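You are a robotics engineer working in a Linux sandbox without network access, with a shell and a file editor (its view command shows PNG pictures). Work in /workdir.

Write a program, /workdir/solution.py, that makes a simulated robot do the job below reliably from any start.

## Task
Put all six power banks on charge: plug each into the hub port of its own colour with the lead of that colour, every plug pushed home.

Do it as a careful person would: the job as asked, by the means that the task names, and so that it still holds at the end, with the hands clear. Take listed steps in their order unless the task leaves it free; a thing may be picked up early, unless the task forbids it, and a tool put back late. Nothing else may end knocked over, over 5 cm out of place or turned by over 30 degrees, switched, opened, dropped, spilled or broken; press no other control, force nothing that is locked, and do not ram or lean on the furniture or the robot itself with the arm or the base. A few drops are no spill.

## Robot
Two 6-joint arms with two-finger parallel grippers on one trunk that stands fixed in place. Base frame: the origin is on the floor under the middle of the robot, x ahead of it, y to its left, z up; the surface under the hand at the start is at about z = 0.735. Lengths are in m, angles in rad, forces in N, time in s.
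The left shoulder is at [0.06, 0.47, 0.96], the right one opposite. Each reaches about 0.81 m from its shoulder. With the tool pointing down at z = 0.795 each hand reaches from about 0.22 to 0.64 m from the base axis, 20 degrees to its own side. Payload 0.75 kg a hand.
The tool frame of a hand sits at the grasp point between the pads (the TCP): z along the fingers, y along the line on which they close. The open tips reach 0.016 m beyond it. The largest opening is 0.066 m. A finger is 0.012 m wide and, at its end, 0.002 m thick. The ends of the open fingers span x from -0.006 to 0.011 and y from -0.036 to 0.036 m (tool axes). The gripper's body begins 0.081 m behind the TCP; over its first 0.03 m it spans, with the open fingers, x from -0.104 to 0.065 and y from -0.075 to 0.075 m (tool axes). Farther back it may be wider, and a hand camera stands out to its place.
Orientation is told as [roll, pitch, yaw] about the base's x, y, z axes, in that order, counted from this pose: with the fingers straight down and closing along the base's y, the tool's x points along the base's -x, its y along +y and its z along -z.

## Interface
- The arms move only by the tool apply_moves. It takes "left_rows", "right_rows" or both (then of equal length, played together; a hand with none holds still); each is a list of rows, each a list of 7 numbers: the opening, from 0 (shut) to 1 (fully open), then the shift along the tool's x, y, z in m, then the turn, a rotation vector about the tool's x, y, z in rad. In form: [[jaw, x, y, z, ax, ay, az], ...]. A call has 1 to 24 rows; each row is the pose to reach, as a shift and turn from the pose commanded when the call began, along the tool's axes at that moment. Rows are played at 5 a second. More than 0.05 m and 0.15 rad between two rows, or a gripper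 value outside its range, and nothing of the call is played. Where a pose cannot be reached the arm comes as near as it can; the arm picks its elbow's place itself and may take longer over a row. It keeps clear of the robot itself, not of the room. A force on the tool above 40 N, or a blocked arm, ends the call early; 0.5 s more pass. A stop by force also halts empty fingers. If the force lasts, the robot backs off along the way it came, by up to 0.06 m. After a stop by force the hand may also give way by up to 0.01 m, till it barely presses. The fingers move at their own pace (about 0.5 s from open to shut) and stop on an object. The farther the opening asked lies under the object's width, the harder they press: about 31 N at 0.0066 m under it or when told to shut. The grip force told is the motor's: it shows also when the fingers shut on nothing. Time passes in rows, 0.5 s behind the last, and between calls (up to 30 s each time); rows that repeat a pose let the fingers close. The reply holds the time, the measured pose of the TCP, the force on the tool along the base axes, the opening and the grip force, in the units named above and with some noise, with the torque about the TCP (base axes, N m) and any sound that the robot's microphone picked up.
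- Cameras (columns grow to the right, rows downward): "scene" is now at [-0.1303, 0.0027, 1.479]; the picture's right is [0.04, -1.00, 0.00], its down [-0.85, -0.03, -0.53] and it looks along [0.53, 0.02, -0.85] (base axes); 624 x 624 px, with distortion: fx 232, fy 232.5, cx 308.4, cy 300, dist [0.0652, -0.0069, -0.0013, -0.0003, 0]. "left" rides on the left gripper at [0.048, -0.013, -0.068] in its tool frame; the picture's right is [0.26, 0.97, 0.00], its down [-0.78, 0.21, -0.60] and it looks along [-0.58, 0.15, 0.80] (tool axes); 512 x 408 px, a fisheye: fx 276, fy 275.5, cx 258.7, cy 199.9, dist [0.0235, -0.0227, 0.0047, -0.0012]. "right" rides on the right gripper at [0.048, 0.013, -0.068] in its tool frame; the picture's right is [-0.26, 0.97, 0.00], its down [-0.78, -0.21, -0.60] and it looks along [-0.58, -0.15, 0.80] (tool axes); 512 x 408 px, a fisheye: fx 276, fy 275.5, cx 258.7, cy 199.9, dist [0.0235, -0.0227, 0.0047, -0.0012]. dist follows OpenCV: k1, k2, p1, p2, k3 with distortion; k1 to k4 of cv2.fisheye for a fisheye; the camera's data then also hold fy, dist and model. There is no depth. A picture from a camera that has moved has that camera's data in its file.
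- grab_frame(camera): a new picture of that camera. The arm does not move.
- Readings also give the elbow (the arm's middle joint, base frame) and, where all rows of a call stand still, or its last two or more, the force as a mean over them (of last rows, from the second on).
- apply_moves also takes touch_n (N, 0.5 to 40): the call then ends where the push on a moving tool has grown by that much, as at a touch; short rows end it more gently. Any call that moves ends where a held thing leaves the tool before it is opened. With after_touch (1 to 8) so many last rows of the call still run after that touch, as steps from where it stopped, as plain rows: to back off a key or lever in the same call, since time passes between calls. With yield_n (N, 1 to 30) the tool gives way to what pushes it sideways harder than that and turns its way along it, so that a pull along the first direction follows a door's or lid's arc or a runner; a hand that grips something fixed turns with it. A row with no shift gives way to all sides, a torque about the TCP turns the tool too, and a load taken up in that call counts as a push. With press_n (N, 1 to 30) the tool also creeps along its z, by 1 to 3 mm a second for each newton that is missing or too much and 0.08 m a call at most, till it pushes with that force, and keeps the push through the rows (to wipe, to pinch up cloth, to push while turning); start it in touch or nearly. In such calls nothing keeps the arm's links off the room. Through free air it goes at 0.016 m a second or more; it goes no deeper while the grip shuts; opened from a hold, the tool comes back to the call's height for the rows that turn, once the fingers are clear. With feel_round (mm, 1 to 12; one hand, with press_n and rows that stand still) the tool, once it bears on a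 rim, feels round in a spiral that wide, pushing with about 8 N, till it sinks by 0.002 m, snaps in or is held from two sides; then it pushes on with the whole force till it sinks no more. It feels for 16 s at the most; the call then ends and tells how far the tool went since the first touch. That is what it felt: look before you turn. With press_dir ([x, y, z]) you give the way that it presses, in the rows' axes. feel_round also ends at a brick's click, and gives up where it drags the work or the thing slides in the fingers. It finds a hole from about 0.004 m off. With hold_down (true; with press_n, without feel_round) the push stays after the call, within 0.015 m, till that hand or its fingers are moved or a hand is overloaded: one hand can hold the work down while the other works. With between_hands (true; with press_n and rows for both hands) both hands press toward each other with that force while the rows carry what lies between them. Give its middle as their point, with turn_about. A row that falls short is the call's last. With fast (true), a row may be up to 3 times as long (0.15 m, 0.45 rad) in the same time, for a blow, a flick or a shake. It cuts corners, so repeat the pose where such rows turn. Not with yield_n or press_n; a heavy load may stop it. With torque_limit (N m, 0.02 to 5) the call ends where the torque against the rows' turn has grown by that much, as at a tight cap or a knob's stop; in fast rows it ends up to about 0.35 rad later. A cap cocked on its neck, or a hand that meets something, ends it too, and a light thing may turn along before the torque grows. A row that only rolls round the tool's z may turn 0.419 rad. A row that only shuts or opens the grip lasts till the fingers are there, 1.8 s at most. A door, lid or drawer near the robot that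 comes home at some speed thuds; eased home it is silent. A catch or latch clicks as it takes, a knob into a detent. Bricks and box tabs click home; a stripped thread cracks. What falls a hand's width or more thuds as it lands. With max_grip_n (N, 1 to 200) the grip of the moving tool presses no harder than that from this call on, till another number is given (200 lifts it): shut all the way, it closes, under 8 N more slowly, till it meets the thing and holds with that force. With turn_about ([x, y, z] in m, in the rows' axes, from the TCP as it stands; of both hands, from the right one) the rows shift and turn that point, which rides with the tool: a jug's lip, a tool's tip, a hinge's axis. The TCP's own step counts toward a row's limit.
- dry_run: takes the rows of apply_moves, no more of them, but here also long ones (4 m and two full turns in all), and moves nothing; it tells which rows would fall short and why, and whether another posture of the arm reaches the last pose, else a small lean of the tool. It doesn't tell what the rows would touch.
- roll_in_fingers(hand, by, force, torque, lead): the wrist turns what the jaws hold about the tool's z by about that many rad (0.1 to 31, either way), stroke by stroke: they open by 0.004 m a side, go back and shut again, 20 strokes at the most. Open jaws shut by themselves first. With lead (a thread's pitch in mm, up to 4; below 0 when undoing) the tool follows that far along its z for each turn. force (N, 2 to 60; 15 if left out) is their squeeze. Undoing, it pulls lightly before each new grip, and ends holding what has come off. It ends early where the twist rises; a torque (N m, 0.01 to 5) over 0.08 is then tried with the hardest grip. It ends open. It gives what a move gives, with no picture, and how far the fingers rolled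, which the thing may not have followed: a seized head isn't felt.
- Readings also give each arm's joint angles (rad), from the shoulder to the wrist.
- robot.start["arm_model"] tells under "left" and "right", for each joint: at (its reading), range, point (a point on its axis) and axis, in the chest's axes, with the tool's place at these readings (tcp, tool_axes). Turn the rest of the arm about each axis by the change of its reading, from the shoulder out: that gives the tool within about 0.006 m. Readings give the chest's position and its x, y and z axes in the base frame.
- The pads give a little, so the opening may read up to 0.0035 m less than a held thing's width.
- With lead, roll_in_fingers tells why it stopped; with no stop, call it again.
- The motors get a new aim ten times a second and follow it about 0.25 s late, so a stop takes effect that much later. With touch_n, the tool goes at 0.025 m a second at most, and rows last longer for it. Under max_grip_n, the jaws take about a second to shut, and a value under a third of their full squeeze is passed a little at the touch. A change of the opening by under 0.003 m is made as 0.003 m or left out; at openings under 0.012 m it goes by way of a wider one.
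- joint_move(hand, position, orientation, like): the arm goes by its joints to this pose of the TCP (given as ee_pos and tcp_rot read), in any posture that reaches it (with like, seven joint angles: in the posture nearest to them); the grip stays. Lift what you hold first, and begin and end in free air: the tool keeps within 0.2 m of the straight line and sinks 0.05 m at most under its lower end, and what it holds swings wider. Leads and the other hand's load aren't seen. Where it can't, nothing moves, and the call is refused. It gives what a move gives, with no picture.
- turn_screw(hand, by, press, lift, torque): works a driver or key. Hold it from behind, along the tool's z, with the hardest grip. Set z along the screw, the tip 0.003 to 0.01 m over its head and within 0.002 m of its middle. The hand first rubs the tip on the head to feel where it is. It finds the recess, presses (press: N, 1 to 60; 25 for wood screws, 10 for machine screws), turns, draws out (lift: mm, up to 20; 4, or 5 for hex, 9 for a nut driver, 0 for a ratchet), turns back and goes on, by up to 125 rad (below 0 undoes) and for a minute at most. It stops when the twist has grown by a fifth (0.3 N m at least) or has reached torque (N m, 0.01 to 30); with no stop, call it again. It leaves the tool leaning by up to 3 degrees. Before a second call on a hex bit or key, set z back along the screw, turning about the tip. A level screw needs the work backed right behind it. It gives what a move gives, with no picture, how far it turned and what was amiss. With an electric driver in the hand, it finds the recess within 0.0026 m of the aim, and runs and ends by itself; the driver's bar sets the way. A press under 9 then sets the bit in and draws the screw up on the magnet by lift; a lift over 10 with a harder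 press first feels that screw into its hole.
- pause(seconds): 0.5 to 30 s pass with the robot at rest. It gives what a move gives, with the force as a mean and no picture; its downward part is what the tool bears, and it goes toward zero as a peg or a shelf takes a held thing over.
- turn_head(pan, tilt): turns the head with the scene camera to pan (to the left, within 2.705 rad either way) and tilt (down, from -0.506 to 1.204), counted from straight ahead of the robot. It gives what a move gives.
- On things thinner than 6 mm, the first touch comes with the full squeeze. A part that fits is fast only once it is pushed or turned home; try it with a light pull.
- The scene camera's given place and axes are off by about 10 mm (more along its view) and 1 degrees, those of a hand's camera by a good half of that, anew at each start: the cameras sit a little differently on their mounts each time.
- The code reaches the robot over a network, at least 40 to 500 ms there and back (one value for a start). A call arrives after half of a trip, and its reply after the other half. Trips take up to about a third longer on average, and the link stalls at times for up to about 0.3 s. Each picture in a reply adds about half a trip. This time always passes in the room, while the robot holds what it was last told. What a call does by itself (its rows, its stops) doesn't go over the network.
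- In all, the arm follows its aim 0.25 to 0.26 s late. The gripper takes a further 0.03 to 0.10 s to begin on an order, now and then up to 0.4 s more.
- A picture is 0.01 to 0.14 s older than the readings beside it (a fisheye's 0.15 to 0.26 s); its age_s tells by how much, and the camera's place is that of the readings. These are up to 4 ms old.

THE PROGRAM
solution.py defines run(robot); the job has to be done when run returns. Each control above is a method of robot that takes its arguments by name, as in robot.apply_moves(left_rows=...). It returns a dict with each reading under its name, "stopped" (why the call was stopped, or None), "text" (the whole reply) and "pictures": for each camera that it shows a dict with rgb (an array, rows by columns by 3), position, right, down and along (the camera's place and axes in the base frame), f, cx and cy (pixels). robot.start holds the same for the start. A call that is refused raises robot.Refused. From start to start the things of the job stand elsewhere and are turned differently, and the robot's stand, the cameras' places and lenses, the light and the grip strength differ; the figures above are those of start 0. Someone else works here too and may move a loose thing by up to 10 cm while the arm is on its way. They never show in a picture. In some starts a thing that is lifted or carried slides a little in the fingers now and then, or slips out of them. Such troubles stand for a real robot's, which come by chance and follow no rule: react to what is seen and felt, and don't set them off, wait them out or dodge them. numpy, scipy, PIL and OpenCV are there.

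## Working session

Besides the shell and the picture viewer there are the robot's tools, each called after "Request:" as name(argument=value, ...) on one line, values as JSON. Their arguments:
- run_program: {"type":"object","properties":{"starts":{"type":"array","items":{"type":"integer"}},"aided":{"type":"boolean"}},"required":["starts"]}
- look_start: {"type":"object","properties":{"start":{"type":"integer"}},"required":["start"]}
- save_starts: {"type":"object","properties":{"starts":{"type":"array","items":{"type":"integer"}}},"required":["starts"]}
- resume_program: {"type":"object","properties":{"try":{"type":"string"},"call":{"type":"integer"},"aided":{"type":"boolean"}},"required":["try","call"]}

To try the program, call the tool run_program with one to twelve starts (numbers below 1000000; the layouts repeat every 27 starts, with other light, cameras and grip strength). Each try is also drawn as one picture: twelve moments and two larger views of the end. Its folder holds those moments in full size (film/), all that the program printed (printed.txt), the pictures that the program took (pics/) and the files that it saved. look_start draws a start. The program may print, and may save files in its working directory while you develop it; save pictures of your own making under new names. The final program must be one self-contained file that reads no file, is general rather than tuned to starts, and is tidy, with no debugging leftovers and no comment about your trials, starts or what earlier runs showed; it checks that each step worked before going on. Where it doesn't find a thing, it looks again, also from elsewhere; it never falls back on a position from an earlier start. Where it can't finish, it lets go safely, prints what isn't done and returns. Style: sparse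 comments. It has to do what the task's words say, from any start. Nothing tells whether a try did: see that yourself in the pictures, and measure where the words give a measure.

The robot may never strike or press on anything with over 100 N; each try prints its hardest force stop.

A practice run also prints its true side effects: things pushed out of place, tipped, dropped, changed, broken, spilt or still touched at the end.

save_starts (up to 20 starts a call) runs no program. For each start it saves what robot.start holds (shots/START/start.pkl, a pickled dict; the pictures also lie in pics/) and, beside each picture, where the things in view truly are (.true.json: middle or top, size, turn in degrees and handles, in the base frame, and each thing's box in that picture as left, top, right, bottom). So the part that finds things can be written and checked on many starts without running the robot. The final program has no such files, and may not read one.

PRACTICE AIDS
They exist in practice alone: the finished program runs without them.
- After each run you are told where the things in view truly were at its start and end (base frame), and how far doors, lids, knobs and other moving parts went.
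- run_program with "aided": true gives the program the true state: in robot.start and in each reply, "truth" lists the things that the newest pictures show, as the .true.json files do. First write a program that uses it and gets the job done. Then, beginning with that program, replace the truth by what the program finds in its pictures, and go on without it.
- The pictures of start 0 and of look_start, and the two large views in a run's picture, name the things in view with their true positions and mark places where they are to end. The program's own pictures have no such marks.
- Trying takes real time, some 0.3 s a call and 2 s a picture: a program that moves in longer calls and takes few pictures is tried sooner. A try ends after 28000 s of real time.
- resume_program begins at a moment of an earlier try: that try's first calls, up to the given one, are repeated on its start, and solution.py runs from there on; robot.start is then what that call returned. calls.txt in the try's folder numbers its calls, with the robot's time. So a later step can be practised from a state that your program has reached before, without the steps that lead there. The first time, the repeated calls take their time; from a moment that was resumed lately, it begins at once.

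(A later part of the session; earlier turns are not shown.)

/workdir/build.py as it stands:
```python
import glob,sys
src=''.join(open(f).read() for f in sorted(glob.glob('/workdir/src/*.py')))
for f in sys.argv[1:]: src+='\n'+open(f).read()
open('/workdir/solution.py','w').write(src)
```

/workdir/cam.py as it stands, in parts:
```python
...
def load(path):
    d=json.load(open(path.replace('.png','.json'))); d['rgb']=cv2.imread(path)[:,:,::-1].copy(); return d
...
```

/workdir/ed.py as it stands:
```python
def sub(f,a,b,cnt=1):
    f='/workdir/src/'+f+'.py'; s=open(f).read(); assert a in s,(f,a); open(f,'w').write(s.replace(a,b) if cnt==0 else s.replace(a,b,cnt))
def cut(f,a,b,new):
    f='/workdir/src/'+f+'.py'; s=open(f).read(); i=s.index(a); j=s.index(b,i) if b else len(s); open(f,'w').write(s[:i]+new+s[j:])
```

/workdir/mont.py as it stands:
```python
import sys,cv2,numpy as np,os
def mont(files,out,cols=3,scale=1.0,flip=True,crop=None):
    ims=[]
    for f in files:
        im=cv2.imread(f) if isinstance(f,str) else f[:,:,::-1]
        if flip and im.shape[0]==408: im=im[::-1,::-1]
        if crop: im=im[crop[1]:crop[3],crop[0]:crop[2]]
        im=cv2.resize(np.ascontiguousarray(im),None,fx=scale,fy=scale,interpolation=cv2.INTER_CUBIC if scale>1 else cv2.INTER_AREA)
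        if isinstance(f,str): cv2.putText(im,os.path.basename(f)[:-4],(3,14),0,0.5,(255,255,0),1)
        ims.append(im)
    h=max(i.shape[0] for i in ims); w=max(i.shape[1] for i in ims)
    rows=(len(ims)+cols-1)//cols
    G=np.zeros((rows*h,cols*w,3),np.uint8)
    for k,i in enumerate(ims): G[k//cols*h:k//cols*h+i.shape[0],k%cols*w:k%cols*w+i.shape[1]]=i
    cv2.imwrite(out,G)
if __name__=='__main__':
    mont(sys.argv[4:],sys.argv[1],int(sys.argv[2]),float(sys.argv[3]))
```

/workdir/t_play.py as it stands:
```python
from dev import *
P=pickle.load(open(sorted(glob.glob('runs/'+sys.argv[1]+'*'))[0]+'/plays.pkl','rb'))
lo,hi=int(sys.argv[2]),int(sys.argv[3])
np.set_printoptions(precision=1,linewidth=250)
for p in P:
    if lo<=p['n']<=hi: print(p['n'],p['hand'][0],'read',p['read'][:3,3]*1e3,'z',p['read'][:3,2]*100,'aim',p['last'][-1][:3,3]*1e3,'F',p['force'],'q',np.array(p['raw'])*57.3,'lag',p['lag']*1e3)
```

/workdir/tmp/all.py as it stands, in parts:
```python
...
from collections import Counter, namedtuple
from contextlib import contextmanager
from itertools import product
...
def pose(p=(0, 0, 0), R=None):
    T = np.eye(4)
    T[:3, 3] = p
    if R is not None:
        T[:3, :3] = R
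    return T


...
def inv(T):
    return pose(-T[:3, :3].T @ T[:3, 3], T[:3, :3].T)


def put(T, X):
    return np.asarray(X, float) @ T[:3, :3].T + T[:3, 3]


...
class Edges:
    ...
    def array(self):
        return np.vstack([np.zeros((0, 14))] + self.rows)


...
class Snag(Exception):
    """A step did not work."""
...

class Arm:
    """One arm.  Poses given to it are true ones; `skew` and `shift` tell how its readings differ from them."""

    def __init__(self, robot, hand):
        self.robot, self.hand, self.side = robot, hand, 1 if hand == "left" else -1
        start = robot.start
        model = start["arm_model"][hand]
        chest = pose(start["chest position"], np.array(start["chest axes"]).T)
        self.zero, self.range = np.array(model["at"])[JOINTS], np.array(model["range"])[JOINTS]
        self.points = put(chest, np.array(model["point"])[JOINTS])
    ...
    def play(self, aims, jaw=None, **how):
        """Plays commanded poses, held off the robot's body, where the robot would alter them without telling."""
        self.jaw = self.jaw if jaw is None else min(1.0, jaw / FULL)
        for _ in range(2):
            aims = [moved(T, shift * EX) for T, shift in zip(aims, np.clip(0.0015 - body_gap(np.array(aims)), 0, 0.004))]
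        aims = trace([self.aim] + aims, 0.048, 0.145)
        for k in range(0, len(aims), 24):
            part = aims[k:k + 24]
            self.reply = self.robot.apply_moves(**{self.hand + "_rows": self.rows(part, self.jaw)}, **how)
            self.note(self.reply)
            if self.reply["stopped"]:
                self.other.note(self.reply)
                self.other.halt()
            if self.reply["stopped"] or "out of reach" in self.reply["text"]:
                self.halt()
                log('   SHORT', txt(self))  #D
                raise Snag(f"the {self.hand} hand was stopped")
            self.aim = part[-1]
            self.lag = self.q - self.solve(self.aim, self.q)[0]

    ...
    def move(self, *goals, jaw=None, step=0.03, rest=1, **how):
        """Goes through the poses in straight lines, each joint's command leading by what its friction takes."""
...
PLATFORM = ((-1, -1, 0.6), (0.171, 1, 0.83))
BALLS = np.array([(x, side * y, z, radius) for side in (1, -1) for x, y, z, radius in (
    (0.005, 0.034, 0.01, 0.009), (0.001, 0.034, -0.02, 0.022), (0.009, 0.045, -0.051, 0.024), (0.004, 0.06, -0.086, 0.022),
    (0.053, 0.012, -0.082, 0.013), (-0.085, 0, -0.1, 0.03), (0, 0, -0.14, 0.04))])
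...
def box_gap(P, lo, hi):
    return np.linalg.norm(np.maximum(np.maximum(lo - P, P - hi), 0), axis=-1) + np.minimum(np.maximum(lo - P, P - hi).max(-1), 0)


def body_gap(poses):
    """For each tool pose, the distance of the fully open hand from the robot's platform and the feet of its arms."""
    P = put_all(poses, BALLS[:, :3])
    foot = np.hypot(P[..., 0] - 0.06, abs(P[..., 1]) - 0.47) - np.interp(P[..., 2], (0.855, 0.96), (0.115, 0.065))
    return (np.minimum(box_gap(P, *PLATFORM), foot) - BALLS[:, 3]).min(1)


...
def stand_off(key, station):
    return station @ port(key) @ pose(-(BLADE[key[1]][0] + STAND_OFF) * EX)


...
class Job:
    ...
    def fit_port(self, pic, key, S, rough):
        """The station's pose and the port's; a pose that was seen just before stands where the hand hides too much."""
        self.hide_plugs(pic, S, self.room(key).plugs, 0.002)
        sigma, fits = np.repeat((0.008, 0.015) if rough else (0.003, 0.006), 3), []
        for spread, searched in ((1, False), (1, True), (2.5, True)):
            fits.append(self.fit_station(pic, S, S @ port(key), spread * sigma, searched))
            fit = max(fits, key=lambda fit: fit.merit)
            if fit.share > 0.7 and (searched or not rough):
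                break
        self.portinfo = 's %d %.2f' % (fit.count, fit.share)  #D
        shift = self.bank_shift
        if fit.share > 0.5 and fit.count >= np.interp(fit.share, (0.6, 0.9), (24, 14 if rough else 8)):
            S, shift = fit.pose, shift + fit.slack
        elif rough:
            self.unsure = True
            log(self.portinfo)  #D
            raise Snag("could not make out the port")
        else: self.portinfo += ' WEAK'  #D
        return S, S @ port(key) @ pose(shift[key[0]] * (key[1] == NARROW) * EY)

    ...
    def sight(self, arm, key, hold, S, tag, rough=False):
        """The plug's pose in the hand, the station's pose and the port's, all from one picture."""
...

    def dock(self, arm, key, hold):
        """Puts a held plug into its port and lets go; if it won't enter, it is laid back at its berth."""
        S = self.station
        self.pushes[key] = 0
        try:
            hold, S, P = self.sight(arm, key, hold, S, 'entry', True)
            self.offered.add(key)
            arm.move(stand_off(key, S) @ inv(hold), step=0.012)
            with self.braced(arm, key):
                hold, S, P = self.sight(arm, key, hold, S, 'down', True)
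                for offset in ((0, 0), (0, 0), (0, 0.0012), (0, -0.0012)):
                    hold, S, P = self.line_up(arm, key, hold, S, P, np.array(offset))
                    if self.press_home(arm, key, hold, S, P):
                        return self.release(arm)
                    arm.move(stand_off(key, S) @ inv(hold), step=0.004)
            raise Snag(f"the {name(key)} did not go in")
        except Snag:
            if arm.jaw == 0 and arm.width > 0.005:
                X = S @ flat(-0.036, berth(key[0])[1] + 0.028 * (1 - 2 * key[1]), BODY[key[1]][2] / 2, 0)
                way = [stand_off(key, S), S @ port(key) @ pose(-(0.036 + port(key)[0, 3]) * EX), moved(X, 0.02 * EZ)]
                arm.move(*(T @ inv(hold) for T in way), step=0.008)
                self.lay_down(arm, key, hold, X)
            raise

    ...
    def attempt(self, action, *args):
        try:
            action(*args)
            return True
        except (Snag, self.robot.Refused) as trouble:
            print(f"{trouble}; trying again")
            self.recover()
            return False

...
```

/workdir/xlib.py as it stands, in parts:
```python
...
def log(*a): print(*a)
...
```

View /workdir/tmp/a.png

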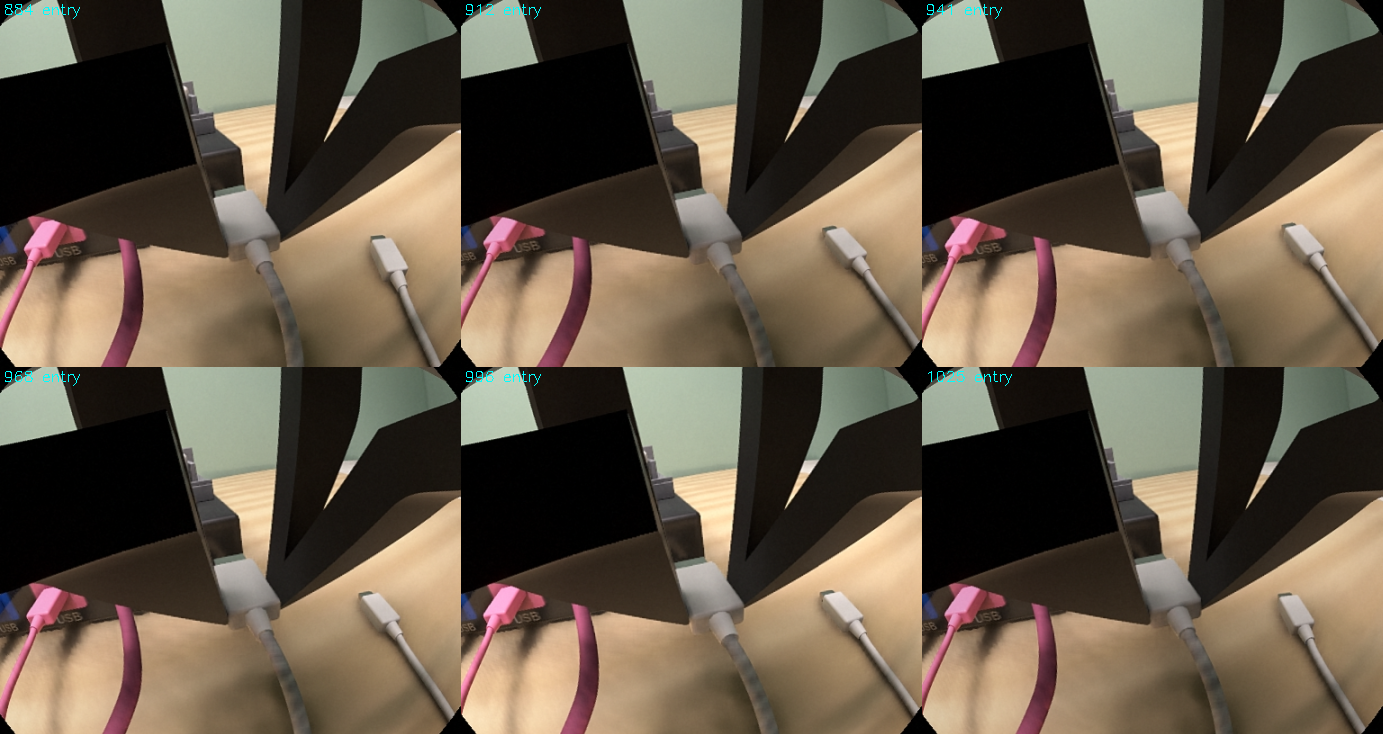

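```bash
cd /workdir; cp -r src tmp/src_038; python3 - <<'E'
from ed import *
sub('d_arm','''class Arm:
''','''class Hidden(Snag):
    """A picture shows too little of the hub."""


class Arm:
''')
sub('g_job','''            self.unsure = True
            log(self.portinfo)  #D
            raise Snag("could not make out the port")''','''            log(self.portinfo)  #D
            raise Hidden("could not make out the port")''')
sub('g_job','''            print(f"{trouble}; trying again")
''','''            print(f"{trouble}; trying again")
            self.unsure |= isinstance(trouble, Hidden)
''')
sub('g_job','''    def dock(self, arm, key, hold):''','''    def first_sight(self, arm, key, hold):
        """Looks for the port, from other places too where the fingers hide too much of the hub."""
        for shift in ((-0.012, -0.015, 0.01), (-0.02, 0.005, 0.02), (-0.035, -0.01, 0.035)):
            with suppress(Hidden):
                return self.sight(arm, key, hold, self.station, 'entry', True)
            arm.move(stand_off(key, self.station) @ pose(shift) @ inv(hold), step=0.012)
        return self.sight(arm, key, hold, self.station, 'entry', True)

    def dock(self, arm, key, hold):''')
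sub('g_job','''            hold, S, P = self.sight(arm, key, hold, S, 'entry', True)
''','''            hold, S, P = self.first_sight(arm, key, hold)
''')
sub('g_job','''                hold, S, P = self.sight(arm, key, hold, S, 'down', True)
''','''                with suppress(Hidden):
                    hold, S, P = self.sight(arm, key, hold, S, 'down', True)
''')
sub('a_base','from contextlib import contextmanager','from contextlib import contextmanager, suppress')
E
grep -h "entry" runs/03[5-8]*/printed.txt | grep -o "s [0-9]* [0-9.]*" | sort -k2 -n | head -30 | tr '\n' ';'; grep -n "SHORT\|missed the" runs/038_start3*/printed.txt | head; python3 t_play.py 038_start3 36 50
```

```text
s 19 0.90;s 25 0.89;s 28 0.97;s 34 0.94;s 35 0.88;s 38 0.86;s 39 0.71;s 39 0.87;s 40 0.93;s 40 0.98;s 41 0.95;s 42 0.89;s 42 0.98;s 42 1.00;s 44 0.92;s 45 0.96;s 47 0.82;s 47 0.85;s 47 0.89;s 48 1.00;s 48 1.00;s 49 0.73;s 49 0.91;s 49 0.92;s 49 0.94;s 49 0.96;s 49 0.98;s 50 0.91;s 50 0.96;s 50 0.96;40:missed the red cord; trying again
51:missed the red cord; trying again
388:missed the white cord; trying again
37 r read [ 591.6 -530.8  905.8] z [  3.8  -0.9 -99.9] aim [ 594.3 -532.6  908.5] F [-11.9   1.3  -0.9] q [-6.4 38.1  0.  62.2 -0.3 77.5 -7.8] lag [-3.6 -5.2 18.1 17.7 -6.7 -5.8]
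39 r read [ 592.7 -367.4  911.2] z [  4.6  -0.9 -99.9] aim [ 595.3 -370.5  910.5] F [-14.8  -2.2  -1.8] q [11.3 39.6  0.  58.6 -1.1 79.4  9.4] lag [ 1.  -9.  13.7 15.2 -4.9 -9. ]
41 r read [ 453.7 -353.2  907.2] z [   2.4   -1.7 -100. ] aim [ 451.6 -352.7  911.4] F [ 9.8  2.9 -1.1] q [ 17.2  15.1   0.  100.1  -1.5  63.8  16.5] lag [ -9.2  20.9 -16.   15.   11.3 -13. ]
43 r read [ 361.  -489.1 1055.5] z [  4.9  -1.5 -99.9] aim [ 362.5 -488.4 1061.9] F [ 0.8 -0.1 -4.6] q [ -3.2 -12.8   0.  104.9  -0.7  85.1  -4.6] lag [-11.    6.5  14.3  12.6  -4.5  -8.4]
44 l read [293.8 229.5 910. ] z [  6.5  -1.6 -99.8] aim [294.3 226.9 910. ] F [-5.   5.  -0.2] q [ 47.    0.9   0.  119.1  -2.4  56.9  46.4] lag [-3.1 -4.6  5.8 -2.2  2.3 -1. ]
46 l read [241.1 244.7 785.6] z [-18.1  -4.1 -98.3] aim [237.2 247.2 780.2] F [ 1.2 -1.7  3.8] q [ 45.   16.1   0.  130.2  14.1  40.2 129.3] lag [ -1.  -14.5  -8.7  -8.8   9.1   6.3]
48 l read [234.4 247.5 774. ] z [-18.3  -3.5 -98.2] aim [227.4 250.1 768. ] F [ 2.2 -1.3  4.8] q [ 45.6  17.6   0.  131.5  14.8  37.7 128.9] lag [ -2.5 -17.7  -8.4 -12.5   7.4   7.5]
49 l read [232.  249.3 771.4] z [-19.2  -2.9 -98.1] aim [226.6 251.  766.8] F [-2.1  2.   2.6] q [ 45.6  18.1   0.  131.7  15.   37.7 128.6] lag [ -0.8 -14.6  -4.2  -8.1   6.2   2.7]
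50 l read [232.  248.7 761.8] z [-19.6  -3.1 -98. ] aim [227.7 250.4 757.4] F [0.2 1.2 4.5] q [ 45.6  19.9   0.  131.7  15.9  36.1 128. ] lag [ -2.7 -12.7  -6.2  -5.5  11.7   6.4]
```

```bash
cd /workdir; python3 t_play.py 038_start3 50 90; sed -n 30,55p runs/038_start3*/printed.txt | cut -c1-250; cat t_play.py; ls *.py
```

```text
50 l read [232.  248.7 761.8] z [-19.6  -3.1 -98. ] aim [227.7 250.4 757.4] F [0.2 1.2 4.5] q [ 45.6  19.9   0.  131.7  15.9  36.1 128. ] lag [ -2.7 -12.7  -6.2  -5.5  11.7   6.4]
51 l read [231.6 249.1 760.5] z [-19.6  -3.  -98. ] aim [229.2 250.4 755.9] F [-0.4  1.5  4.5] q [ 45.6  20.2   0.  131.7  16.   35.9 127.9] lag [ -2.6 -13.6  -5.2  -6.5  12.9   7.3]
52 l read [231.6 248.9 758.4] z [-19.6  -3.  -98. ] aim [229.2 250.4 754.4] F [-0.9  1.6  4.9] q [ 45.6  20.6   0.  131.6  16.2  35.5 127.8] lag [ -2.1 -11.3  -5.7  -5.5  11.1   7.9]
53 l read [231.6 249.  757.1] z [-19.6  -3.  -98. ] aim [229.2 250.4 752.9] F [-0.7  1.5  4. ] q [ 45.6  20.9   0.  131.6  16.3  35.3 127.7] lag [ -2.3 -12.1  -5.6  -6.1  11.7   8.4]
54 l read [231.3 249.4 754.3] z [-19.8  -2.8 -98. ] aim [229.2 250.4 751.4] F [-1.6  3.   3.4] q [ 45.5  21.5   0.  131.6  16.4  34.9 127.5] lag [-2.8 -7.5 -5.7 -5.3 10.   6.9]
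55 l read [231.2 249.3 753.2] z [-19.8  -2.8 -98. ] aim [229.2 250.4 749.9] F [-2.   3.4  5.3] q [ 45.6  21.7   0.  131.6  16.5  34.7 127.5] lag [-2.  -8.8 -5.6 -6.1 11.3  8.8]
56 l read [230.9 250.  750.5] z [-19.9  -2.6 -98. ] aim [229.2 250.4 748.4] F [-3.5  4.2  3.9] q [ 45.5  22.2   0.  131.6  16.6  34.4 127.1] lag [-0.7 -6.1 -2.7 -5.1  8.1  5.6]
57 l read [230.9 249.8 750.2] z [-19.9  -2.6 -98. ] aim [230.1 250.4 746.9] F [-4.5  5.5  8.3] q [ 45.5  22.3   0.  131.5  16.6  34.4 127.1] lag [  2.2 -11.   -0.4  -5.1  10.6   9.7]
58 l read [232.4 249.2 749.6] z [-19.6  -2.8 -98. ] aim [231.2 250.4 746.9] F [-3.2  3.6  5.1] q [ 45.5  22.4   0.  131.5  16.6  34.  127.1] lag [ 1.1 -8.7 -2.  -5.4  5.1  9.5]
59 l read [232.5 249.1 749.6] z [-19.4  -2.8 -98.1] aim [231.2 250.4 745.4] F [-2.3  3.4  3.9] q [ 45.5  22.4   0.  131.5  16.6  34.  127.1] lag [  3.6 -15.1   0.9  -6.9   7.   13.5]
60 l read [232.6 248.9 749.6] z [-19.4  -3.  -98.1] aim [232.2 250.4 743.9] F [-3.2  2.9  4.2] q [ 45.5  22.4   0.  131.5  16.6  34.  127.1] lag [  5.6 -21.2   3.3  -7.    9.5  16. ]
61 l read [232.7 248.8 749.6] z [-19.4  -3.  -98.1] aim [233.  250.4 743.9] F [-1.7  2.1  3.3] q [ 45.5  22.4   0.  131.4  16.6  34.  127.1] lag [  5.6 -20.9   2.6  -7.1   9.9  16.1]
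62 l read [232.8 248.8 749.6] z [-19.4  -3.  -98.1] aim [233.  250.4 742.4] F [-2.   1.2  2.1] q [ 45.5  22.4   0.  131.4  16.6  34.  127.1] lag [  6.9 -26.7   4.6  -8.4  13.3  19.1]
63 l read [232.8 248.7 749.6] z [-19.4  -3.  -98.1] aim [233.6 250.4 740.9] F [-1.6  1.5  1.8] q [ 45.5  22.4   0.  131.4  16.6  33.9 127.1] lag [  8.4 -32.4   6.5  -9.7  16.5  22.2]
64 l read [232.9 248.7 749.4] z [-19.4  -3.  -98.1] aim [234.2 250.4 740.9] F [-1.4  1.8  4.1] q [ 45.5  22.4   0.  131.4  16.6  33.9 127.1] lag [  8.3 -31.7   6.2  -9.7  16.1  22.1]
65 l read [233.5 248.6 759.3] z [-18.9  -3.1 -98.2] aim [233.6 251.3 756.2] F [ 4.1 -4.5 -8.7] q [ 45.5  20.4   0.  131.6  15.6  35.4 128.7] lag [ 9.1 -9.4 -4.1 -8.8  7.4 17.9]
66 l read [232.3 249.8 759.9] z [-19.4  -2.6 -98.1] aim [233.6 251.3 756.2] F [ 3.1 -3.7 -6.9] q [ 45.5  20.4   0.  131.6  15.5  35.8 128.8] lag [  8.7 -10.9  -3.2 -10.3  15.1  19.8]
67 l read [237.  250.  796.5] z [-20.2  -2.  -97.9] aim [242.3 248.8 793.3] F [-0.9 -0.4 -8.2] q [ 44.9  14.3   0.  130.1  13.   43.9 131.2] lag [  9.4 -13.7   7.4  -2.2  16.8  11.1]
68 l read [263.6 250.4 904.8] z [-21.3  -1.4 -97.7] aim [269.8 250.  903. ] F [-1.  -1.5 -6.6] q [ 41.4   2.5   0.  119.1   9.4  67.4 133.6] lag [ 10.3 -11.5   9.    3.2  10.5   6.2]
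70 l read [280.2 252.6 902.1] z [  4.    0.4 -99.9] aim [285.3 247.9 906.2] F [-5.   5.2  0.1] q [ 45.8  -1.7   0.  124.   -2.1  56.3  45.5] lag [-0.1 -0.8 16.4  2.5  5.7  0.5]
72 l read [242.3 258.2 781.1] z [-20.6 -28.6 -93.6] aim [241.4 257.1 780. ] F [ 2.8 -0.8  4.4] q [ 34.7  14.9   0.  137.9  39.2  33.9  88. ] lag [ -4.2  -3.3  -1.9 -10.    5.9   6.6]
74 l read [230.6 261.5 771.1] z [-21.  -28.4 -93.5] aim [225.7 260.2 770.3] F [ 2.6 -1.4  4.4] q [ 35.6  15.9   0.  140.1  42.5  31.5  84.5] lag [ -4.8  -2.7  -1.2 -11.2   6.6  13. ]
75 l read [230.1 261.5 770.6] z [-21.2 -28.2 -93.6] aim [225.9 259.9 770.6] F [-0.1  0.7  4.5] q [ 35.6  16.    0.  140.2  42.5  31.5  84.5] lag [ -4.4  -0.1  -1.  -11.5   6.7  13.5]
76 l read [228.4 261.8 759.8] z [-21.5 -27.8 -93.6] aim [226.  259.9 760.6] F [0.  2.2 4.5] q [ 35.8  18.4   0.  140.2  45.   30.   81.7] lag [ -1.1   2.3   0.7 -14.2   6.2  18.1]
77 l read [228.5 261.8 758.6] z [-21.7 -27.8 -93.6] aim [230.2 259.9 759.1] F [-1.9  2.1  5.1] q [ 35.8  18.7   0.  140.1  45.3  29.8  81.4] lag [ -1.5   1.9  -0.1 -16.5   8.1  20.5]
78 l read [228.5 261.9 757.6] z [-21.7 -28.  -93.5] aim [230.2 259.9 757.6] F [-1.2  2.8  4.5] q [ 35.8  18.9   0.  140.1  45.6  29.7  81. ] lag [ -2.3  -0.2   0.2 -17.8   9.8  21.3]
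79 l read [228.6 261.9 757.6] z [-21.5 -28.  -93.6] aim [230.2 259.9 756.1] F [-0.7  3.2  4.1] q [ 35.8  18.9   0.  140.1  45.6  29.6  81. ] lag [ -1.9  -6.5   1.  -24.8  12.   29.7]
80 l read [228.7 261.8 757.6] z [-21.5 -28.  -93.6] aim [230.2 259.9 754.6] F [-1.2  2.   4.7] q [ 35.8  18.9   0.  140.1  45.6  29.6  81. ] lag [ -1.9 -12.3   1.  -32.2  15.8  38.2]
81 l read [228.8 261.8 757.5] z [-21.5 -28.  -93.6] aim [230.2 259.9 753.1] F [-1.3  1.9  4.4] q [ 35.8  18.9   0.  140.1  45.6  29.6  81. ] lag [ -2.  -17.8   1.2 -39.6  19.4  46.6]
82 l read [228.8 261.7 757.5] z [-21.5 -28.  -93.6] aim [230.2 259.9 751.6] F [-2.   2.   3.8] q [ 35.8  18.9   0.  140.1  45.6  29.6  81. ] lag [ -1.4 -23.9   2.  -46.4  22.8  54.9]
83 l read [228.9 261.7 757.5] z [-21.5 -28.  -93.6] aim [230.4 259.9 750.1] F [-2.1  0.9  4.2] q [ 35.8  18.9   0.  140.1  45.6  29.6  81. ] lag [  0.8 -31.    5.4 -50.1  24.5  61.6]
84 l read [228.9 261.7 757.4] z [-21.5 -27.8 -93.6] aim [231.4 259.9 748.6] F [-2.1  1.6  4.6] q [ 35.8  18.9   0.  140.1  45.6  29.6  81. ] lag [  3.3 -37.5   8.7 -54.8  25.9  69.2]
85 l read [229.4 260.8 757.4] z [-21.3 -28.2 -93.5] aim [232.4 259.9 748.6] F [-0.1  0.7  3.8] q [ 35.8  18.9   0.  140.1  46.2  29.5  80.4] lag [  3.4 -37.    8.6 -44.8  23.8  57.8]
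86 l read [229.4 260.8 757.4] z [-21.3 -28.2 -93.5] aim [232.4 259.9 747.1] F [-0.4  0.1  3.3] q [ 35.8  18.9   0.  140.1  46.1  29.5  80.4] lag [  5.1 -43.8  11.3 -49.9  26.1  65.2]
87 l read [229.4 260.8 757.4] z [-21.3 -28.2 -93.5] aim [233.2 259.9 745.6] F [0.2 0.7 2.8] q [ 35.8  19.    0.  140.1  46.1  29.4  80.4] lag [  6.9 -50.1  13.7 -55.2  28.   72.1]
88 l read [229.7 261.1 757.2] z [-21.1 -28.1 -93.6] aim [233.8 259.9 745.6] F [-0.5  1.   2.6] q [ 35.8  19.    0.  140.1  46.   29.3  80.5] lag [  6.8 -50.1  14.2 -56.5  25.4  75. ]
89 l read [229.7 261.1 757.1] z [-21.1 -28.1 -93.6] aim [233.8 259.9 744.1] F [-0.3  0.9  1.5] q [ 35.8  19.    0.  140.1  46.   29.3  80.5] lag [  8.  -56.3  16.3 -62.   27.7  82.4]
90 l read [229.7 261.1 757.1] z [-21.1 -28.1 -93.6] aim [234.4 259.9 742.6] F [-0.4  1.4  2.8] q [ 35.8  19.    0.  140.1  46.   29.3  80.5] lag [  8.9 -62.6  18.2 -68.   30.4  90.2]
   saw narrow red plug 0.95 [387.3 241.8] 0
   saw wide yellow plug 0.90 [452.1 208.2] 10
   saw narrow yellow plug 0.74 [457.9 170.8] 10
   saw wide green plug 0.97 [359.  386.7] 25
   saw narrow green plug 0.98 [374.8 349.4] 25
  line red 54 True
   lies [-91. 356.   4.] [ 0.   0.  15.1] 0.00 [-83.7 315.2   4. ] [ 0.   0.  10.1] 0.00
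  ferry cost 1.69 left 0 8 [-50.  64.   0.] [ 0.  0. -0.] lean 0.25
FERRY red left 27 [-50.  64.] -0
[47]  tug shift -4,1 0.78 width 0.0 [ 1.1  2.  -2.8] [-1.4  1.8  4.1]
missed the red cord; trying again
[71]   saw wide red plug 0.93 [387.6 282.8] 0
   saw narrow red plug 0.95 [387.6 243.2] 0
   saw wide yellow plug 0.88 [450.9 210.3] 10
   saw wide green plug 0.98 [359.6 387.2] 25
   saw narrow green plug 0.98 [375.4 349.9] 25
  line red 53 True
   lies [-90.7 355.7   4. ] [ 0.   0.  10.1] 0.00 [-83.7 316.7   4. ] [ 0.   0.  10.1] 0.00
  ferry cost 1.56 left 0 9 [-50.  64.   0.] [ 0.  0. -0.] lean 0.25
FERRY red left 26 [-50.  64.] -0
[73]  tug shift -9,5 0.80 width 0.0 [1.4 1.3 5.6] [ 1.6 -1.   0.8]
missed the red cord; trying again
[98]   saw wide red plug 0.92 [387.3 282.9] 0
   saw narrow red plug 0.96 [387.9 243.9] 0
   saw wide yellow plug 0.86 [450.7 210.3] 10
   saw wide green plug 0.99 [360.  387.8] 25
from dev import *
P=pickle.load(open(sorted(glob.glob('runs/'+sys.argv[1]+'*'))[0]+'/plays.pkl','rb'))
lo,hi=int(sys.argv[2]),int(sys.argv[3])
np.set_printoptions(precision=1,linewidth=250)
for p in P:
    if lo<=p['n']<=hi: print(p['n'],p['hand'][0],'read',p['read'][:3,3]*1e3,'z',p['read'][:3,2]*100,'aim',p['last'][-1][:3,3]*1e3,'F',p['force'],'q',np.array(p['raw'])*57.3,'lag',p['lag']*1e3)
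an1.py
an10.py
an11.py
an12.py
an13.py
an2.py
an3.py
an4.py
an5.py
an6.py
an7.py
an8.py
an9.py
ba0.py
ba1.py
ba2.py
ba3.py
ba4.py
build.py
cam.py
colstat.py
dev.py
e1.py
e2.py
e3.py
e4.py
e5.py
e6.py
ed.py
edge0.py
exp1.py
exp2.py
exp3.py
exp4.py
exp5.py
exp6.py
fing0.py
fing1.py
fing2.py
kin.py
lay.py
lib0.py
lint.py
mont.py
plat.py
res.py
solution.py
summ.py
t_al.py
t_brace.py
t_brace2.py
t_close.py
t_cord.py
t_cord2.py
t_cord3.py
t_end.py
t_f.py
t_ferry.py
t_guard.py
t_hold.py
t_hub.py
t_land.py
t_lay.py
t_line.py
t_lu.py
t_mask.py
t_near.py
t_out.py
t_ov.py
t_ov2.py
t_ov3.py
t_ov4.py
t_ov5.py
t_pl.py
t_plan.py
t_plat.py
t_plat2.py
t_plat3.py
t_plat4.py
t_play.py
t_port.py
t_port2.py
t_post.py
t_side.py
t_slide.py
t_st.py
t_stop.py
t_v.py
t_w.py
t_w2.py
t_w3.py
t_w4.py
t_w5.py
v1.py
w0.py
x_hair.py
x_plat.py
x_plat2.py
xferry.py
xlib.py
```

```bash
cd /workdir; cat t_guard.py; cat > t_g2.py <<'E'
from dev import *
np.set_printoptions(precision=1,linewidth=250)
def gaps(T):
    P=put(T,BALLS[:,:3]); return (box_gap(P,*PLATFORM)-BALLS[:,3])*1e3
for run in sorted(glob.glob('runs/03[4-8]_*')):
    if not os.path.exists(run+'/plays.pkl'): continue
    P=pickle.load(open(run+'/plays.pkl','rb'))
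    k=0
    while k<len(P)-3:
        a,b,c=P[k:k+3]
        if a['hand']==b['hand']==c['hand'] and a['aim'][2,3]-c['aim'][2,3]>0.0014 and a['read'][2,3]-c['read'][2,3]<0.0003 and c['force'][2]<a['force'][2]+0.5 and c['force'][2]<6.5 and abs(a['read'][:2,3]-c['read'][:2,3]).max()<0.002:
            g=gaps(a['aim']); 
            print(run[5:],a['n'],a['hand'][0],'read',a['read'][:3,3]*1e3,'aim',a['aim'][:3,3]*1e3,'z',a['read'][:3,2]*100,'x',a['read'][:3,0]*100,'F %.1f %.1f'%(a['force'][2],c['force'][2]),'gap aim %.1f ball %d read %.1f'%(g.min(),g.argmin(),gaps(a['read']).min()))
            k+=14
        k+=1
E
python3 t_g2.py
```

```text
from dev import *
P=pickle.load(open('runs/037_start3/plays.pkl','rb'))
np.set_printoptions(precision=1,suppress=True,linewidth=200)
for p in P:
    if p['n'] in (55,56,57,58,59,60,61,64,82,83,84,85,86,90,119,120,121,122,124,125,194,200):
        T=np.array([p['read'],p['aim']]); Q=put_all(T,BALLS[:,:3])
        g=box_gap(Q,*PLATFORM)-BALLS[:,3]
        print(p['n'],p['read'][:3,3]*1e3,body_gap(T)*1e3,g.argmin(1),np.array(p['raw'])*57.3)
st=pickle.load(open('shots/3/start.pkl','rb'))
print(np.array(st['arm_model']['left']['range'])*57.3)
034_start14 669 r read [ 372.1 -276.9  822.4] aim [ 391.8 -286.   831.9] z [ 44.2 -10.7 -89.1] x [-87.8  15.2 -45.4] F 2.0 2.0 gap aim 129.8 ball 11 read 110.4
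034_start2 571 r read [ 433.3 -116.4  823. ] aim [ 467.4 -146.9  828.2] z [ 41.5  -7.7 -90.6] x [-87.   25.8 -42.1] F 1.9 2.2 gap aim 204.3 ball 11 read 171.4
034_start2 903 r read [ 388.8 -278.   822.1] aim [ 404.3 -282.9  830.9] z [ 28.7  -4.3 -95.7] x [-92.1  26.2 -28.8] F 0.3 0.4 gap aim 154.6 ball 11 read 139.5
034_start4 138 l read [341.4 160.5 776.4] aim [364.  163.4 788.4] z [ 46.3  -3.4 -88.6] x [-88.4   5.4 -46.4] F 1.0 0.9 gap aim 93.5 ball 11 read 71.8
034_start4 182 l read [397.8 129.8 824.5] aim [431.9 144.4 842.2] z [ 34.8  -1.8 -93.7] x [-93.6   4.8 -34.9] F -0.1 0.2 gap aim 178.9 ball 4 read 144.2
034_start4 368 l read [326.3  47.1 778.2] aim [385.8  69.8 797.2] z [ 44.6  -2.9 -89.5] x [-89.4   4.  -44.7] F 2.8 1.9 gap aim 115.6 ball 4 read 57.8
034_start4 473 r read [333.9  -8.  776. ] aim [395.6 -35.8 792.4] z [ 27.7  -1.2 -96.1] x [-95.7   8.2 -27.7] F 0.2 0.5 gap aim 135.4 ball 11 read 76.0
034_start4 506 r read [387.9 -39.1 822.1] aim [440.9 -68.9 838.9] z [ 24.8  -0.6 -96.9] x [-96.6   7.8 -24.7] F 0.3 -0.1 gap aim 193.4 ball 11 read 142.8
035_start13 205 l read [327.8 -15.9 753.5] aim [327.2 -12.9 748. ] z [ 38.   -8.  -92.1] x [-91.4  12.  -38.8] F 6.2 6.0 gap aim 62.1 ball 11 read 62.5
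035_start13 359 r read [ 322.1 -116.6  751.9] aim [ 322.1 -116.8  748.3] z [ 28.6 -27.8 -91.7] x [-66.2  63.4 -39.9] F 4.7 4.4 gap aim 60.3 ball 10 read 60.3
035_start19 151 l read [479.5  77.3 828.6] aim [500.8  96.4 832.2] z [ 49.5   9.5 -86.4] x [-86.9   2.9 -49.4] F 2.1 2.0 gap aim 233.3 ball 4 read 213.0
035_start19 218 l read [412.  183.7 748.6] aim [411.9 186.7 745.8] z [  9.8 -20.3 -97.4] x [-10.9  97.1 -21.3] F 4.9 4.3 gap aim 150.6 ball 10 read 150.8
035_start19 240 l read [384.2  -8.8 758.5] aim [382.6  -9.4 754.8] z [ 49.5   1.2 -86.9] x [-84.6  23.5 -47.9] F 7.4 5.6 gap aim 109.9 ball 6 read 112.4
035_start19 861 r read [ 407.1 -175.4  752.1] aim [ 407.3 -176.   750.9] z [ 38.8   0.8 -92.2] x [-92.1  -3.6 -38.8] F 4.2 3.7 gap aim 142.3 ball 4 read 142.1
035_start23 261 l read [460.4  42.6 824.1] aim [500.1  67.9 834.7] z [ 44.2  -6.8 -89.5] x [-87.   21.1 -44.6] F 3.3 2.5 gap aim 233.9 ball 11 read 196.0
035_start23 300 l read [357.1  59.8 752.8] aim [358.3  56.6 757.1] z [ 29.9   2.8 -95.4] x [-95.4   2.7 -29.8] F 5.2 5.5 gap aim 98.3 ball 11 read 97.8
035_start23 558 r read [433.3 -53.7 830.8] aim [491.2 -97.9 847.8] z [ 47.8  -6.7 -87.6] x [-86.2  15.5 -48.2] F 1.1 1.4 gap aim 226.0 ball 11 read 168.6
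035_start23 624 r read [ 344.4 -132.2  754.1] aim [ 347.8 -125.6  758. ] z [ 43.  -14.5 -89.1] x [-84.4  28.5 -45.4] F 8.0 3.2 gap aim 79.4 ball 11 read 76.5
035_start23 706 r read [ 420.8 -109.8  825.2] aim [ 443.9 -121.9  835.3] z [ 44.3  -6.4 -89.4] x [-88.1  15.2 -44.8] F 3.5 2.9 gap aim 180.8 ball 11 read 157.7
035_start26 105 l read [456.3 172.5 778.7] aim [480.1 183.9 789.8] z [ 36.2  -6.1 -93. ] x [-90.5  21.6 -36.6] F 0.2 0.2 gap aim 213.9 ball 11 read 192.0
035_start26 493 r read [468.7 -26.2 823.3] aim [526.9 -79.3 832.6] z [ 52.5 -14.6 -83.8] x [-82.8  13.7 -54.3] F 1.1 0.9 gap aim 256.1 ball 11 read 198.1
035_start26 571 r read [417.9 -47.  777.5] aim [471.5 -89.5 784.5] z [ 45.5 -12.3 -88.2] x [-87.  15. -47.] F 0.5 1.0 gap aim 201.0 ball 11 read 148.2
035_start26 651 r read [ 403.6 -101.8  776. ] aim [ 443.2 -132.2  780.7] z [ 28.8 -10.3 -95.2] x [-93.8  17.3 -30.2] F 1.4 -0.3 gap aim 182.6 ball 11 read 144.2
035_start26 701 r read [ 444.2 -137.   822.6] aim [ 463.5 -153.3  824.1] z [ 44.6 -12.  -88.7] x [-87.6  14.7 -46. ] F 2.1 -0.1 gap aim 197.6 ball 11 read 179.5
035_start29 440 r read [ 328.4 -157.1  778.1] aim [ 345.2 -165.6  781.9] z [ 45.1   2.6 -89.2] x [-89.2   4.6 -44.9] F 2.8 2.4 gap aim 75.6 ball 11 read 59.8
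035_start7 208 l read [340.    4.  762.7] aim [340.    2.5 760.7] z [ 43.4   5.3 -89.9] x [-89.7  -6.1 -43.7] F 4.6 2.7 gap aim 72.1 ball 4 read 71.9
035_start7 358 r read [433.9 -37.5 823.3] aim [480.2 -71.2 833.4] z [ 44.1   1.  -89.8] x [-89.5  -7.1 -44. ] F -0.2 -0.1 gap aim 216.2 ball 11 read 170.7
035_start7 427 r read [370.2 -66.4 777.7] aim [390.8 -76.8 780.3] z [ 43.6   0.9 -90. ] x [-89.7  -7.6 -43.5] F 2.4 1.9 gap aim 122.1 ball 4 read 102.1
035_start7 456 r read [379.4 -68.2 776.5] aim [418.  -91.  783.9] z [ 43.8   0.7 -89.9] x [-89.6  -8.3 -43.7] F -0.5 -0.6 gap aim 148.7 ball 4 read 111.1
035_start7 572 r read [ 382.5 -124.6  777.9] aim [ 418.4 -144.5  785.7] z [ 44.6   1.1 -89.5] x [-89.1  -8.1 -44.6] F -0.5 -0.5 gap aim 148.6 ball 4 read 113.7
035_start7 727 r read [ 433.1 -206.5  822.2] aim [ 456.9 -220.1  830.1] z [ 44.2   0.7 -89.7] x [-89.4  -7.8 -44.1] F 1.6 0.3 gap aim 192.6 ball 4 read 169.5
035_start8 401 l read [404.5 -35.6 755.3] aim [402.6 -38.2 753.7] z [ 54.2  -5.6 -83.9] x [-81.5  20.9 -54. ] F 6.0 5.7 gap aim 121.8 ball 6 read 123.3
036_start19 474 r read [ 495.4 -207.8  819.9] aim [ 505.7 -219.9  818.7] z [ 42.8   3.5 -90.3] x [-90.3  -3.4 -42.9] F 1.8 2.0 gap aim 240.6 ball 4 read 231.5
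037_start0 53 l read [355.1 218.9 753.4] aim [353.4 217.5 750.2] z [ 29.2   8.6 -95.3] x [-85.4 -42.5 -30. ] F 5.5 3.7 gap aim 95.3 ball 4 read 96.7
037_start0 549 r read [391.8  11.4 773.9] aim [450.5 -28.6 778.7] z [ 43.3  -2.6 -90.1] x [-89.   14.5 -43.2] F 2.2 2.4 gap aim 180.7 ball 11 read 123.4
037_start1 181 l read [457.  108.3 777.5] aim [494.1 137.6 787.2] z [ 43.7   6.6 -89.7] x [-89.7  -4.8 -44. ] F -0.8 -0.5 gap aim 224.1 ball 4 read 188.8
037_start1 361 l read [513.2  27.8 823.6] aim [563.2  76.1 835.5] z [ 60.5   8.3 -79.2] x [-79.2  -4.7 -60.9] F 0.5 -0.6 gap aim 284.2 ball 6 read 237.9
037_start1 743 r read [ 518.8 -192.7  824.7] aim [ 533.3 -203.8  829.4] z [ 38.3   1.9 -92.3] x [-91.  -16.4 -38.1] F 3.0 2.2 gap aim 271.1 ball 4 read 257.8
037_start10 434 r read [379.6 -54.7 751.9] aim [381.3 -55.4 747.6] z [ 49.9  -1.6 -86.6] x [-86.6   3.3 -49.9] F 7.5 6.0 gap aim 105.5 ball 6 read 105.3
037_start19 87 l read [388.9  28.9 758.4] aim [387.5  29.  755. ] z [ 49.8   4.5 -86.6] x [-86.4  11.5 -49.1] F 7.4 6.2 gap aim 113.9 ball 6 read 116.3
037_start21 591 r read [ 393.9 -115.1  753. ] aim [ 394.2 -113.7  748.4] z [ 38.1 -22.4 -89.7] x [-71.7  54.1 -43.9] F 6.8 5.4 gap aim 130.3 ball 10 read 130.2
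037_start21 703 r read [ 221.2 -210.6  745.2] aim [ 220.1 -212.9  742. ] z [-30.4 -12.5 -94.5] x [ 35.6  90.5 -23.4] F 4.2 3.6 gap aim 3.0 ball 10 read 4.4
037_start21 831 r read [ 429.9 -109.5  778.6] aim [ 459.6 -130.2  782. ] z [ 50.2   9.  -86. ] x [-86.1  -4.2 -50.6] F 5.3 4.1 gap aim 186.0 ball 6 read 158.1
037_start22 57 l read [352.5  58.2 753.2] aim [353.4  58.6 750. ] z [ 29.   13.7 -94.7] x [-90.7 -27.6 -31.7] F 4.9 3.1 gap aim 93.8 ball 4 read 93.0
037_start22 156 l read [423.2  27.6 775.6] aim [478.7  69.3 785. ] z [ 38.8   4.4 -92. ] x [-91.9  -5.3 -39. ] F 0.3 -0.0 gap aim 210.8 ball 4 read 157.8
037_start22 202 l read [481.    2.8 820.3] aim [528.   44.6 827.8] z [ 50.8   5.7 -85.9] x [-85.8  -4.8 -51.1] F 0.1 0.1 gap aim 257.1 ball 4 read 211.6
037_start3 59 l read [232.2 246.6 750. ] aim [230.7 247.2 746.8] z [-18.9  -1.4 -98.2] x [   2.3 -100.     1. ] F 4.5 4.0 gap aim -0.4 ball 3 read 2.4
037_start3 85 l read [226.3 251.7 750.6] aim [223.2 256.  740. ] z [-20.3  -3.7 -97.8] x [ 17.  -98.5   0.2] F 4.8 4.2 gap aim -6.9 ball 3 read -0.2
037_start3 213 l read [213.9 319.4 751.6] aim [214.2 318.6 750.8] z [-34.9 -33.2 -87.6] x [-18.6  94.1 -28.2] F 5.6 5.3 gap aim -6.0 ball 9 read -6.3
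037_start3 288 r read [221.8 -29.3 749.7] aim [218.6 -30.6 744.1] z [-19.7   3.5 -98. ] x [-26.7 -96.3   1.9] F 3.4 3.4 gap aim -10.7 ball 2 read -8.0
037_start3 367 r read [444.9 -63.  830.9] aim [468.5 -80.8 831.3] z [ 51.   -9.9 -85.4] x [-84.5  12.9 -51.9] F 1.9 2.0 gap aim 199.6 ball 11 read 177.4
038_start12 105 l read [451.3 232.  776.7] aim [472.  243.6 784.7] z [ 36.4  -1.3 -93.1] x [-93.1  -2.1 -36.3] F 0.7 -0.3 gap aim 206.9 ball 4 read 188.0
038_start12 334 l read [451.6 120.2 777.4] aim [485.7 145.6 786.3] z [ 42.8  -0.2 -90.4] x [-90.4  -1.1 -42.8] F -0.1 0.2 gap aim 216.7 ball 4 read 184.5
038_start12 459 l read [451.1  64.3 776.7] aim [492.8  94.6 786.2] z [ 44.3  -0.8 -89.6] x [-89.6  -1.5 -44.3] F 0.9 -0.1 gap aim 222.7 ball 4 read 183.1
038_start12 619 r read [502.9 -28.5 821.4] aim [552.5 -72.9 828.5] z [ 47.6  -2.1 -87.9] x [-87.8   3.1 -47.7] F 1.5 -0.1 gap aim 283.0 ball 11 read 235.8
038_start15 55 r read [226.3  88.2 749.1] aim [223.8  89.4 747.9] z [-29.1  42.7 -85.6] x [-43.8 -85.5 -27.7] F 4.4 3.5 gap aim 1.5 ball 2 read 3.9
038_start15 83 l read [395.5 168.1 748.8] aim [393.1 170.7 743.8] z [ 16.4 -21.  -96.4] x [ 40.6 -87.6  26. ] F 5.1 4.6 gap aim 133.9 ball 3 read 136.1
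038_start15 148 l read [383.  -40.4 755. ] aim [382.  -41.9 751. ] z [ 53.4 -16.1 -83. ] x [-74.5  37.5 -55.2] F 6.7 5.2 gap aim 102.1 ball 6 read 103.3
038_start15 457 r read [ 446.5 -120.5  779.1] aim [ 483.5 -139.8  793.8] z [ 41.4   7.8 -90.7] x [-89.5 -14.8 -42.1] F 2.4 2.2 gap aim 214.0 ball 4 read 179.1
038_start3 58 l read [232.4 249.2 749.6] aim [231.2 250.4 746.9] z [-19.6  -2.8 -98. ] x [ 10.7 -99.4   0.7] F 5.1 4.2 gap aim 1.5 ball 3 read 3.6
038_start3 78 l read [228.5 261.9 757.6] aim [230.2 259.9 757.6] z [-21.7 -28.  -93.5] x [ -2.  -95.7  29.1] F 4.5 4.7 gap aim 1.5 ball 2 read 0.5
038_start5 85 l read [375.3  51.8 755.5] aim [374.5  50.3 753.9] z [ 36.1  27.1 -89.2] x [-77.  -45.2 -44.9] F 5.5 4.8 gap aim 113.4 ball 4 read 114.6
038_start5 127 l read [364.2  46.4 754.5] aim [365.5  45.3 751.6] z [ 40.5 -12.8 -90.5] x [-82.2  38.1 -42.2] F 7.2 6.1 gap aim 100.0 ball 11 read 98.6
038_start5 211 l read [398.6  86.8 779.3] aim [419.2  99.7 782.5] z [ 43.6   9.7 -89.5] x [-88.5 -13.6 -44.6] F 3.9 3.7 gap aim 150.0 ball 4 read 130.0
038_start5 345 r read [419.7  30.3 775.8] aim [468.6   0.4 786.5] z [ 49.8  12.5 -85.8] x [-83.5 -19.7 -51.3] F 0.7 1.0 gap aim 194.3 ball 6 read 147.8
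038_start5 471 r read [434.3 -23.  779.6] aim [480.6 -51.1 792.6] z [ 40.2  10.4 -91. ] x [-88.9 -19.3 -41.5] F -0.1 -0.4 gap aim 211.7 ball 4 read 167.6
038_start5 504 r read [488.8 -38.3 825.4] aim [530.7 -67.5 837.3] z [ 38.   11.5 -91.8] x [-89.2 -21.5 -39.7] F -0.7 -0.8 gap aim 268.1 ball 4 read 228.6
038_start5 524 r read [ 355.5 -412.7  751. ] aim [ 356.7 -417.9  749.3] z [ -2.2   2.7 -99.9] x [ 64.2 -76.6  -3.5] F 7.2 5.9 gap aim 104.9 ball 5 read 104.3
038_start6 191 l read [526.9  81.  821.5] aim [561.6 109.8 834.2] z [ 44.8  -1.3 -89.4] x [-88.   17.1 -44.3] F 0.7 1.1 gap aim 294.3 ball 11 read 260.7
038_start9 196 l read [350.5 -19.4 755. ] aim [348.9 -21.1 752.6] z [ 33.4 -11.5 -93.6] x [-88.4  30.5 -35.3] F 5.0 4.2 gap aim 86.8 ball 11 read 88.3
038_start9 379 l read [462.8  26.1 824.1] aim [491.3  42.4 833. ] z [ 33.4 -10.7 -93.6] x [-90.6  23.8 -35. ] F 2.3 1.6 gap aim 233.1 ball 11 read 206.6
```

```bash
cd /workdir; python3 - <<'E'
from ed import *
sub('d_arm','np.clip(0.0015 - body_gap(np.array(aims)), 0, 0.004)','np.clip(0.004 - body_gap(np.array(aims)), 0, 0.005)')
E
python3 build.py xlib.py; python3 lint.py; cat summ.py
```

```text
undefined {}
unused ['SCENE', 'run', 'MM', 'rays']
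set only ['used', 'x']
no attr []
import sys,re,glob
def summ(f,only=False):
    out=[]; line=''; al=0; pushes=[]; gl=0
    def flush():
        nonlocal line,al,pushes
        if al: line+=' al%d'%al; al=0
        if pushes: line+=' push<%s,%s>%s'%(pushes[-1][0],pushes[-1][1],'*' if any(p[2] for p in pushes) else ''); pushes=[]
    for l in open(f):
        calls=re.findall(r'\[(\d+)\]',l); t=re.sub(r'^(\[\d+\])+','',l).strip()
        if calls: n=calls[-1]
        if t.startswith('PLAN'):
            m=re.match(r'PLAN (\w+) (\w+) plug cost (\S+) (\w+) (\S+) (\w+) (dock|\S)',t); line+='[%s] %s%s c%s %s %s%s%s:'%(n,m[2][0],m[1][0].upper(),m[3],m[4][0],m[5],' T'*(m[6]=='True'),'' if m[7]=='dock' else ' RELAY')
        elif t.startswith(('mid','near','open')): line+=' '+t[0]+(t.split()[1][1:] if t.split()[1][0]=='0' else '1')
        elif re.match(r'al\d',t):
            if pushes: flush()
            al+=1
        elif t.startswith('push'):
            m=re.match(r'push (\S+) \[ *(\S+)',t); pushes.append((m[1],m[2],'snap' in t))
        elif t.startswith('seat'):
            flush(); m=re.search(r'p (\d+) (\S+) \[ *(\S+)',t); line+=' seat(%s,%s,%s)'%(m[1],m[2],m[3])
        elif t.startswith(('HOME','STEP')):
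            flush(); w=t.split(); out.append(line+' '+w[0]+' '+w[2][0]+w[1][0].upper()); line=''
        elif t.startswith('EDGE') or 'ing again' in t or 'Traceback' in t or 'Error' in t or t.startswith('NOTE'):
            flush(); out.append(line+' !! [%s] '%n+t.replace('; trying again','')); line=''
        elif t.startswith(('TUG','AGAIN')): w=t.split(); line+='[%s] %s %s%s %s'%(n,w[0],w[2][0],w[1][0].upper(),' '.join(w[4:6]))
        elif t.startswith('FERRY'): line+='[%s] '%n+re.sub(r'\.\d?| (?= )','',t)
        elif t.startswith('line'): line+=' L'+t.split()[2]+t.split()[3][0]+' '
        elif t.startswith('tug'): line+=' '+' '.join(t.split()[2:6])
        elif t.startswith('CHECKED'): out.append(line+' '+t); line=''
        elif t.startswith('SHORT'): flush(); line+=' '+t[:70]
        elif t.startswith('RESULT'): out.append(t)
        if 'SLID' in t: line+=' SLID'
    for l in out:
        if not only or not re.search(r'^( L\w+ )*\[\d+\] \w\w c\S+ \w \S+: m\S+ n\S+ o\S+ al\d push<[^>]*>\* seat\([^)]*\) HOME',l): print(l)
if __name__=='__main__':
    only='-q' in sys.argv
    for a in sys.argv[1:]:
        for d in sorted(glob.glob('runs/'+a+('*' if '_' not in a else ''))): print('==',d[5:]); summ(d+'/printed.txt',only)
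```

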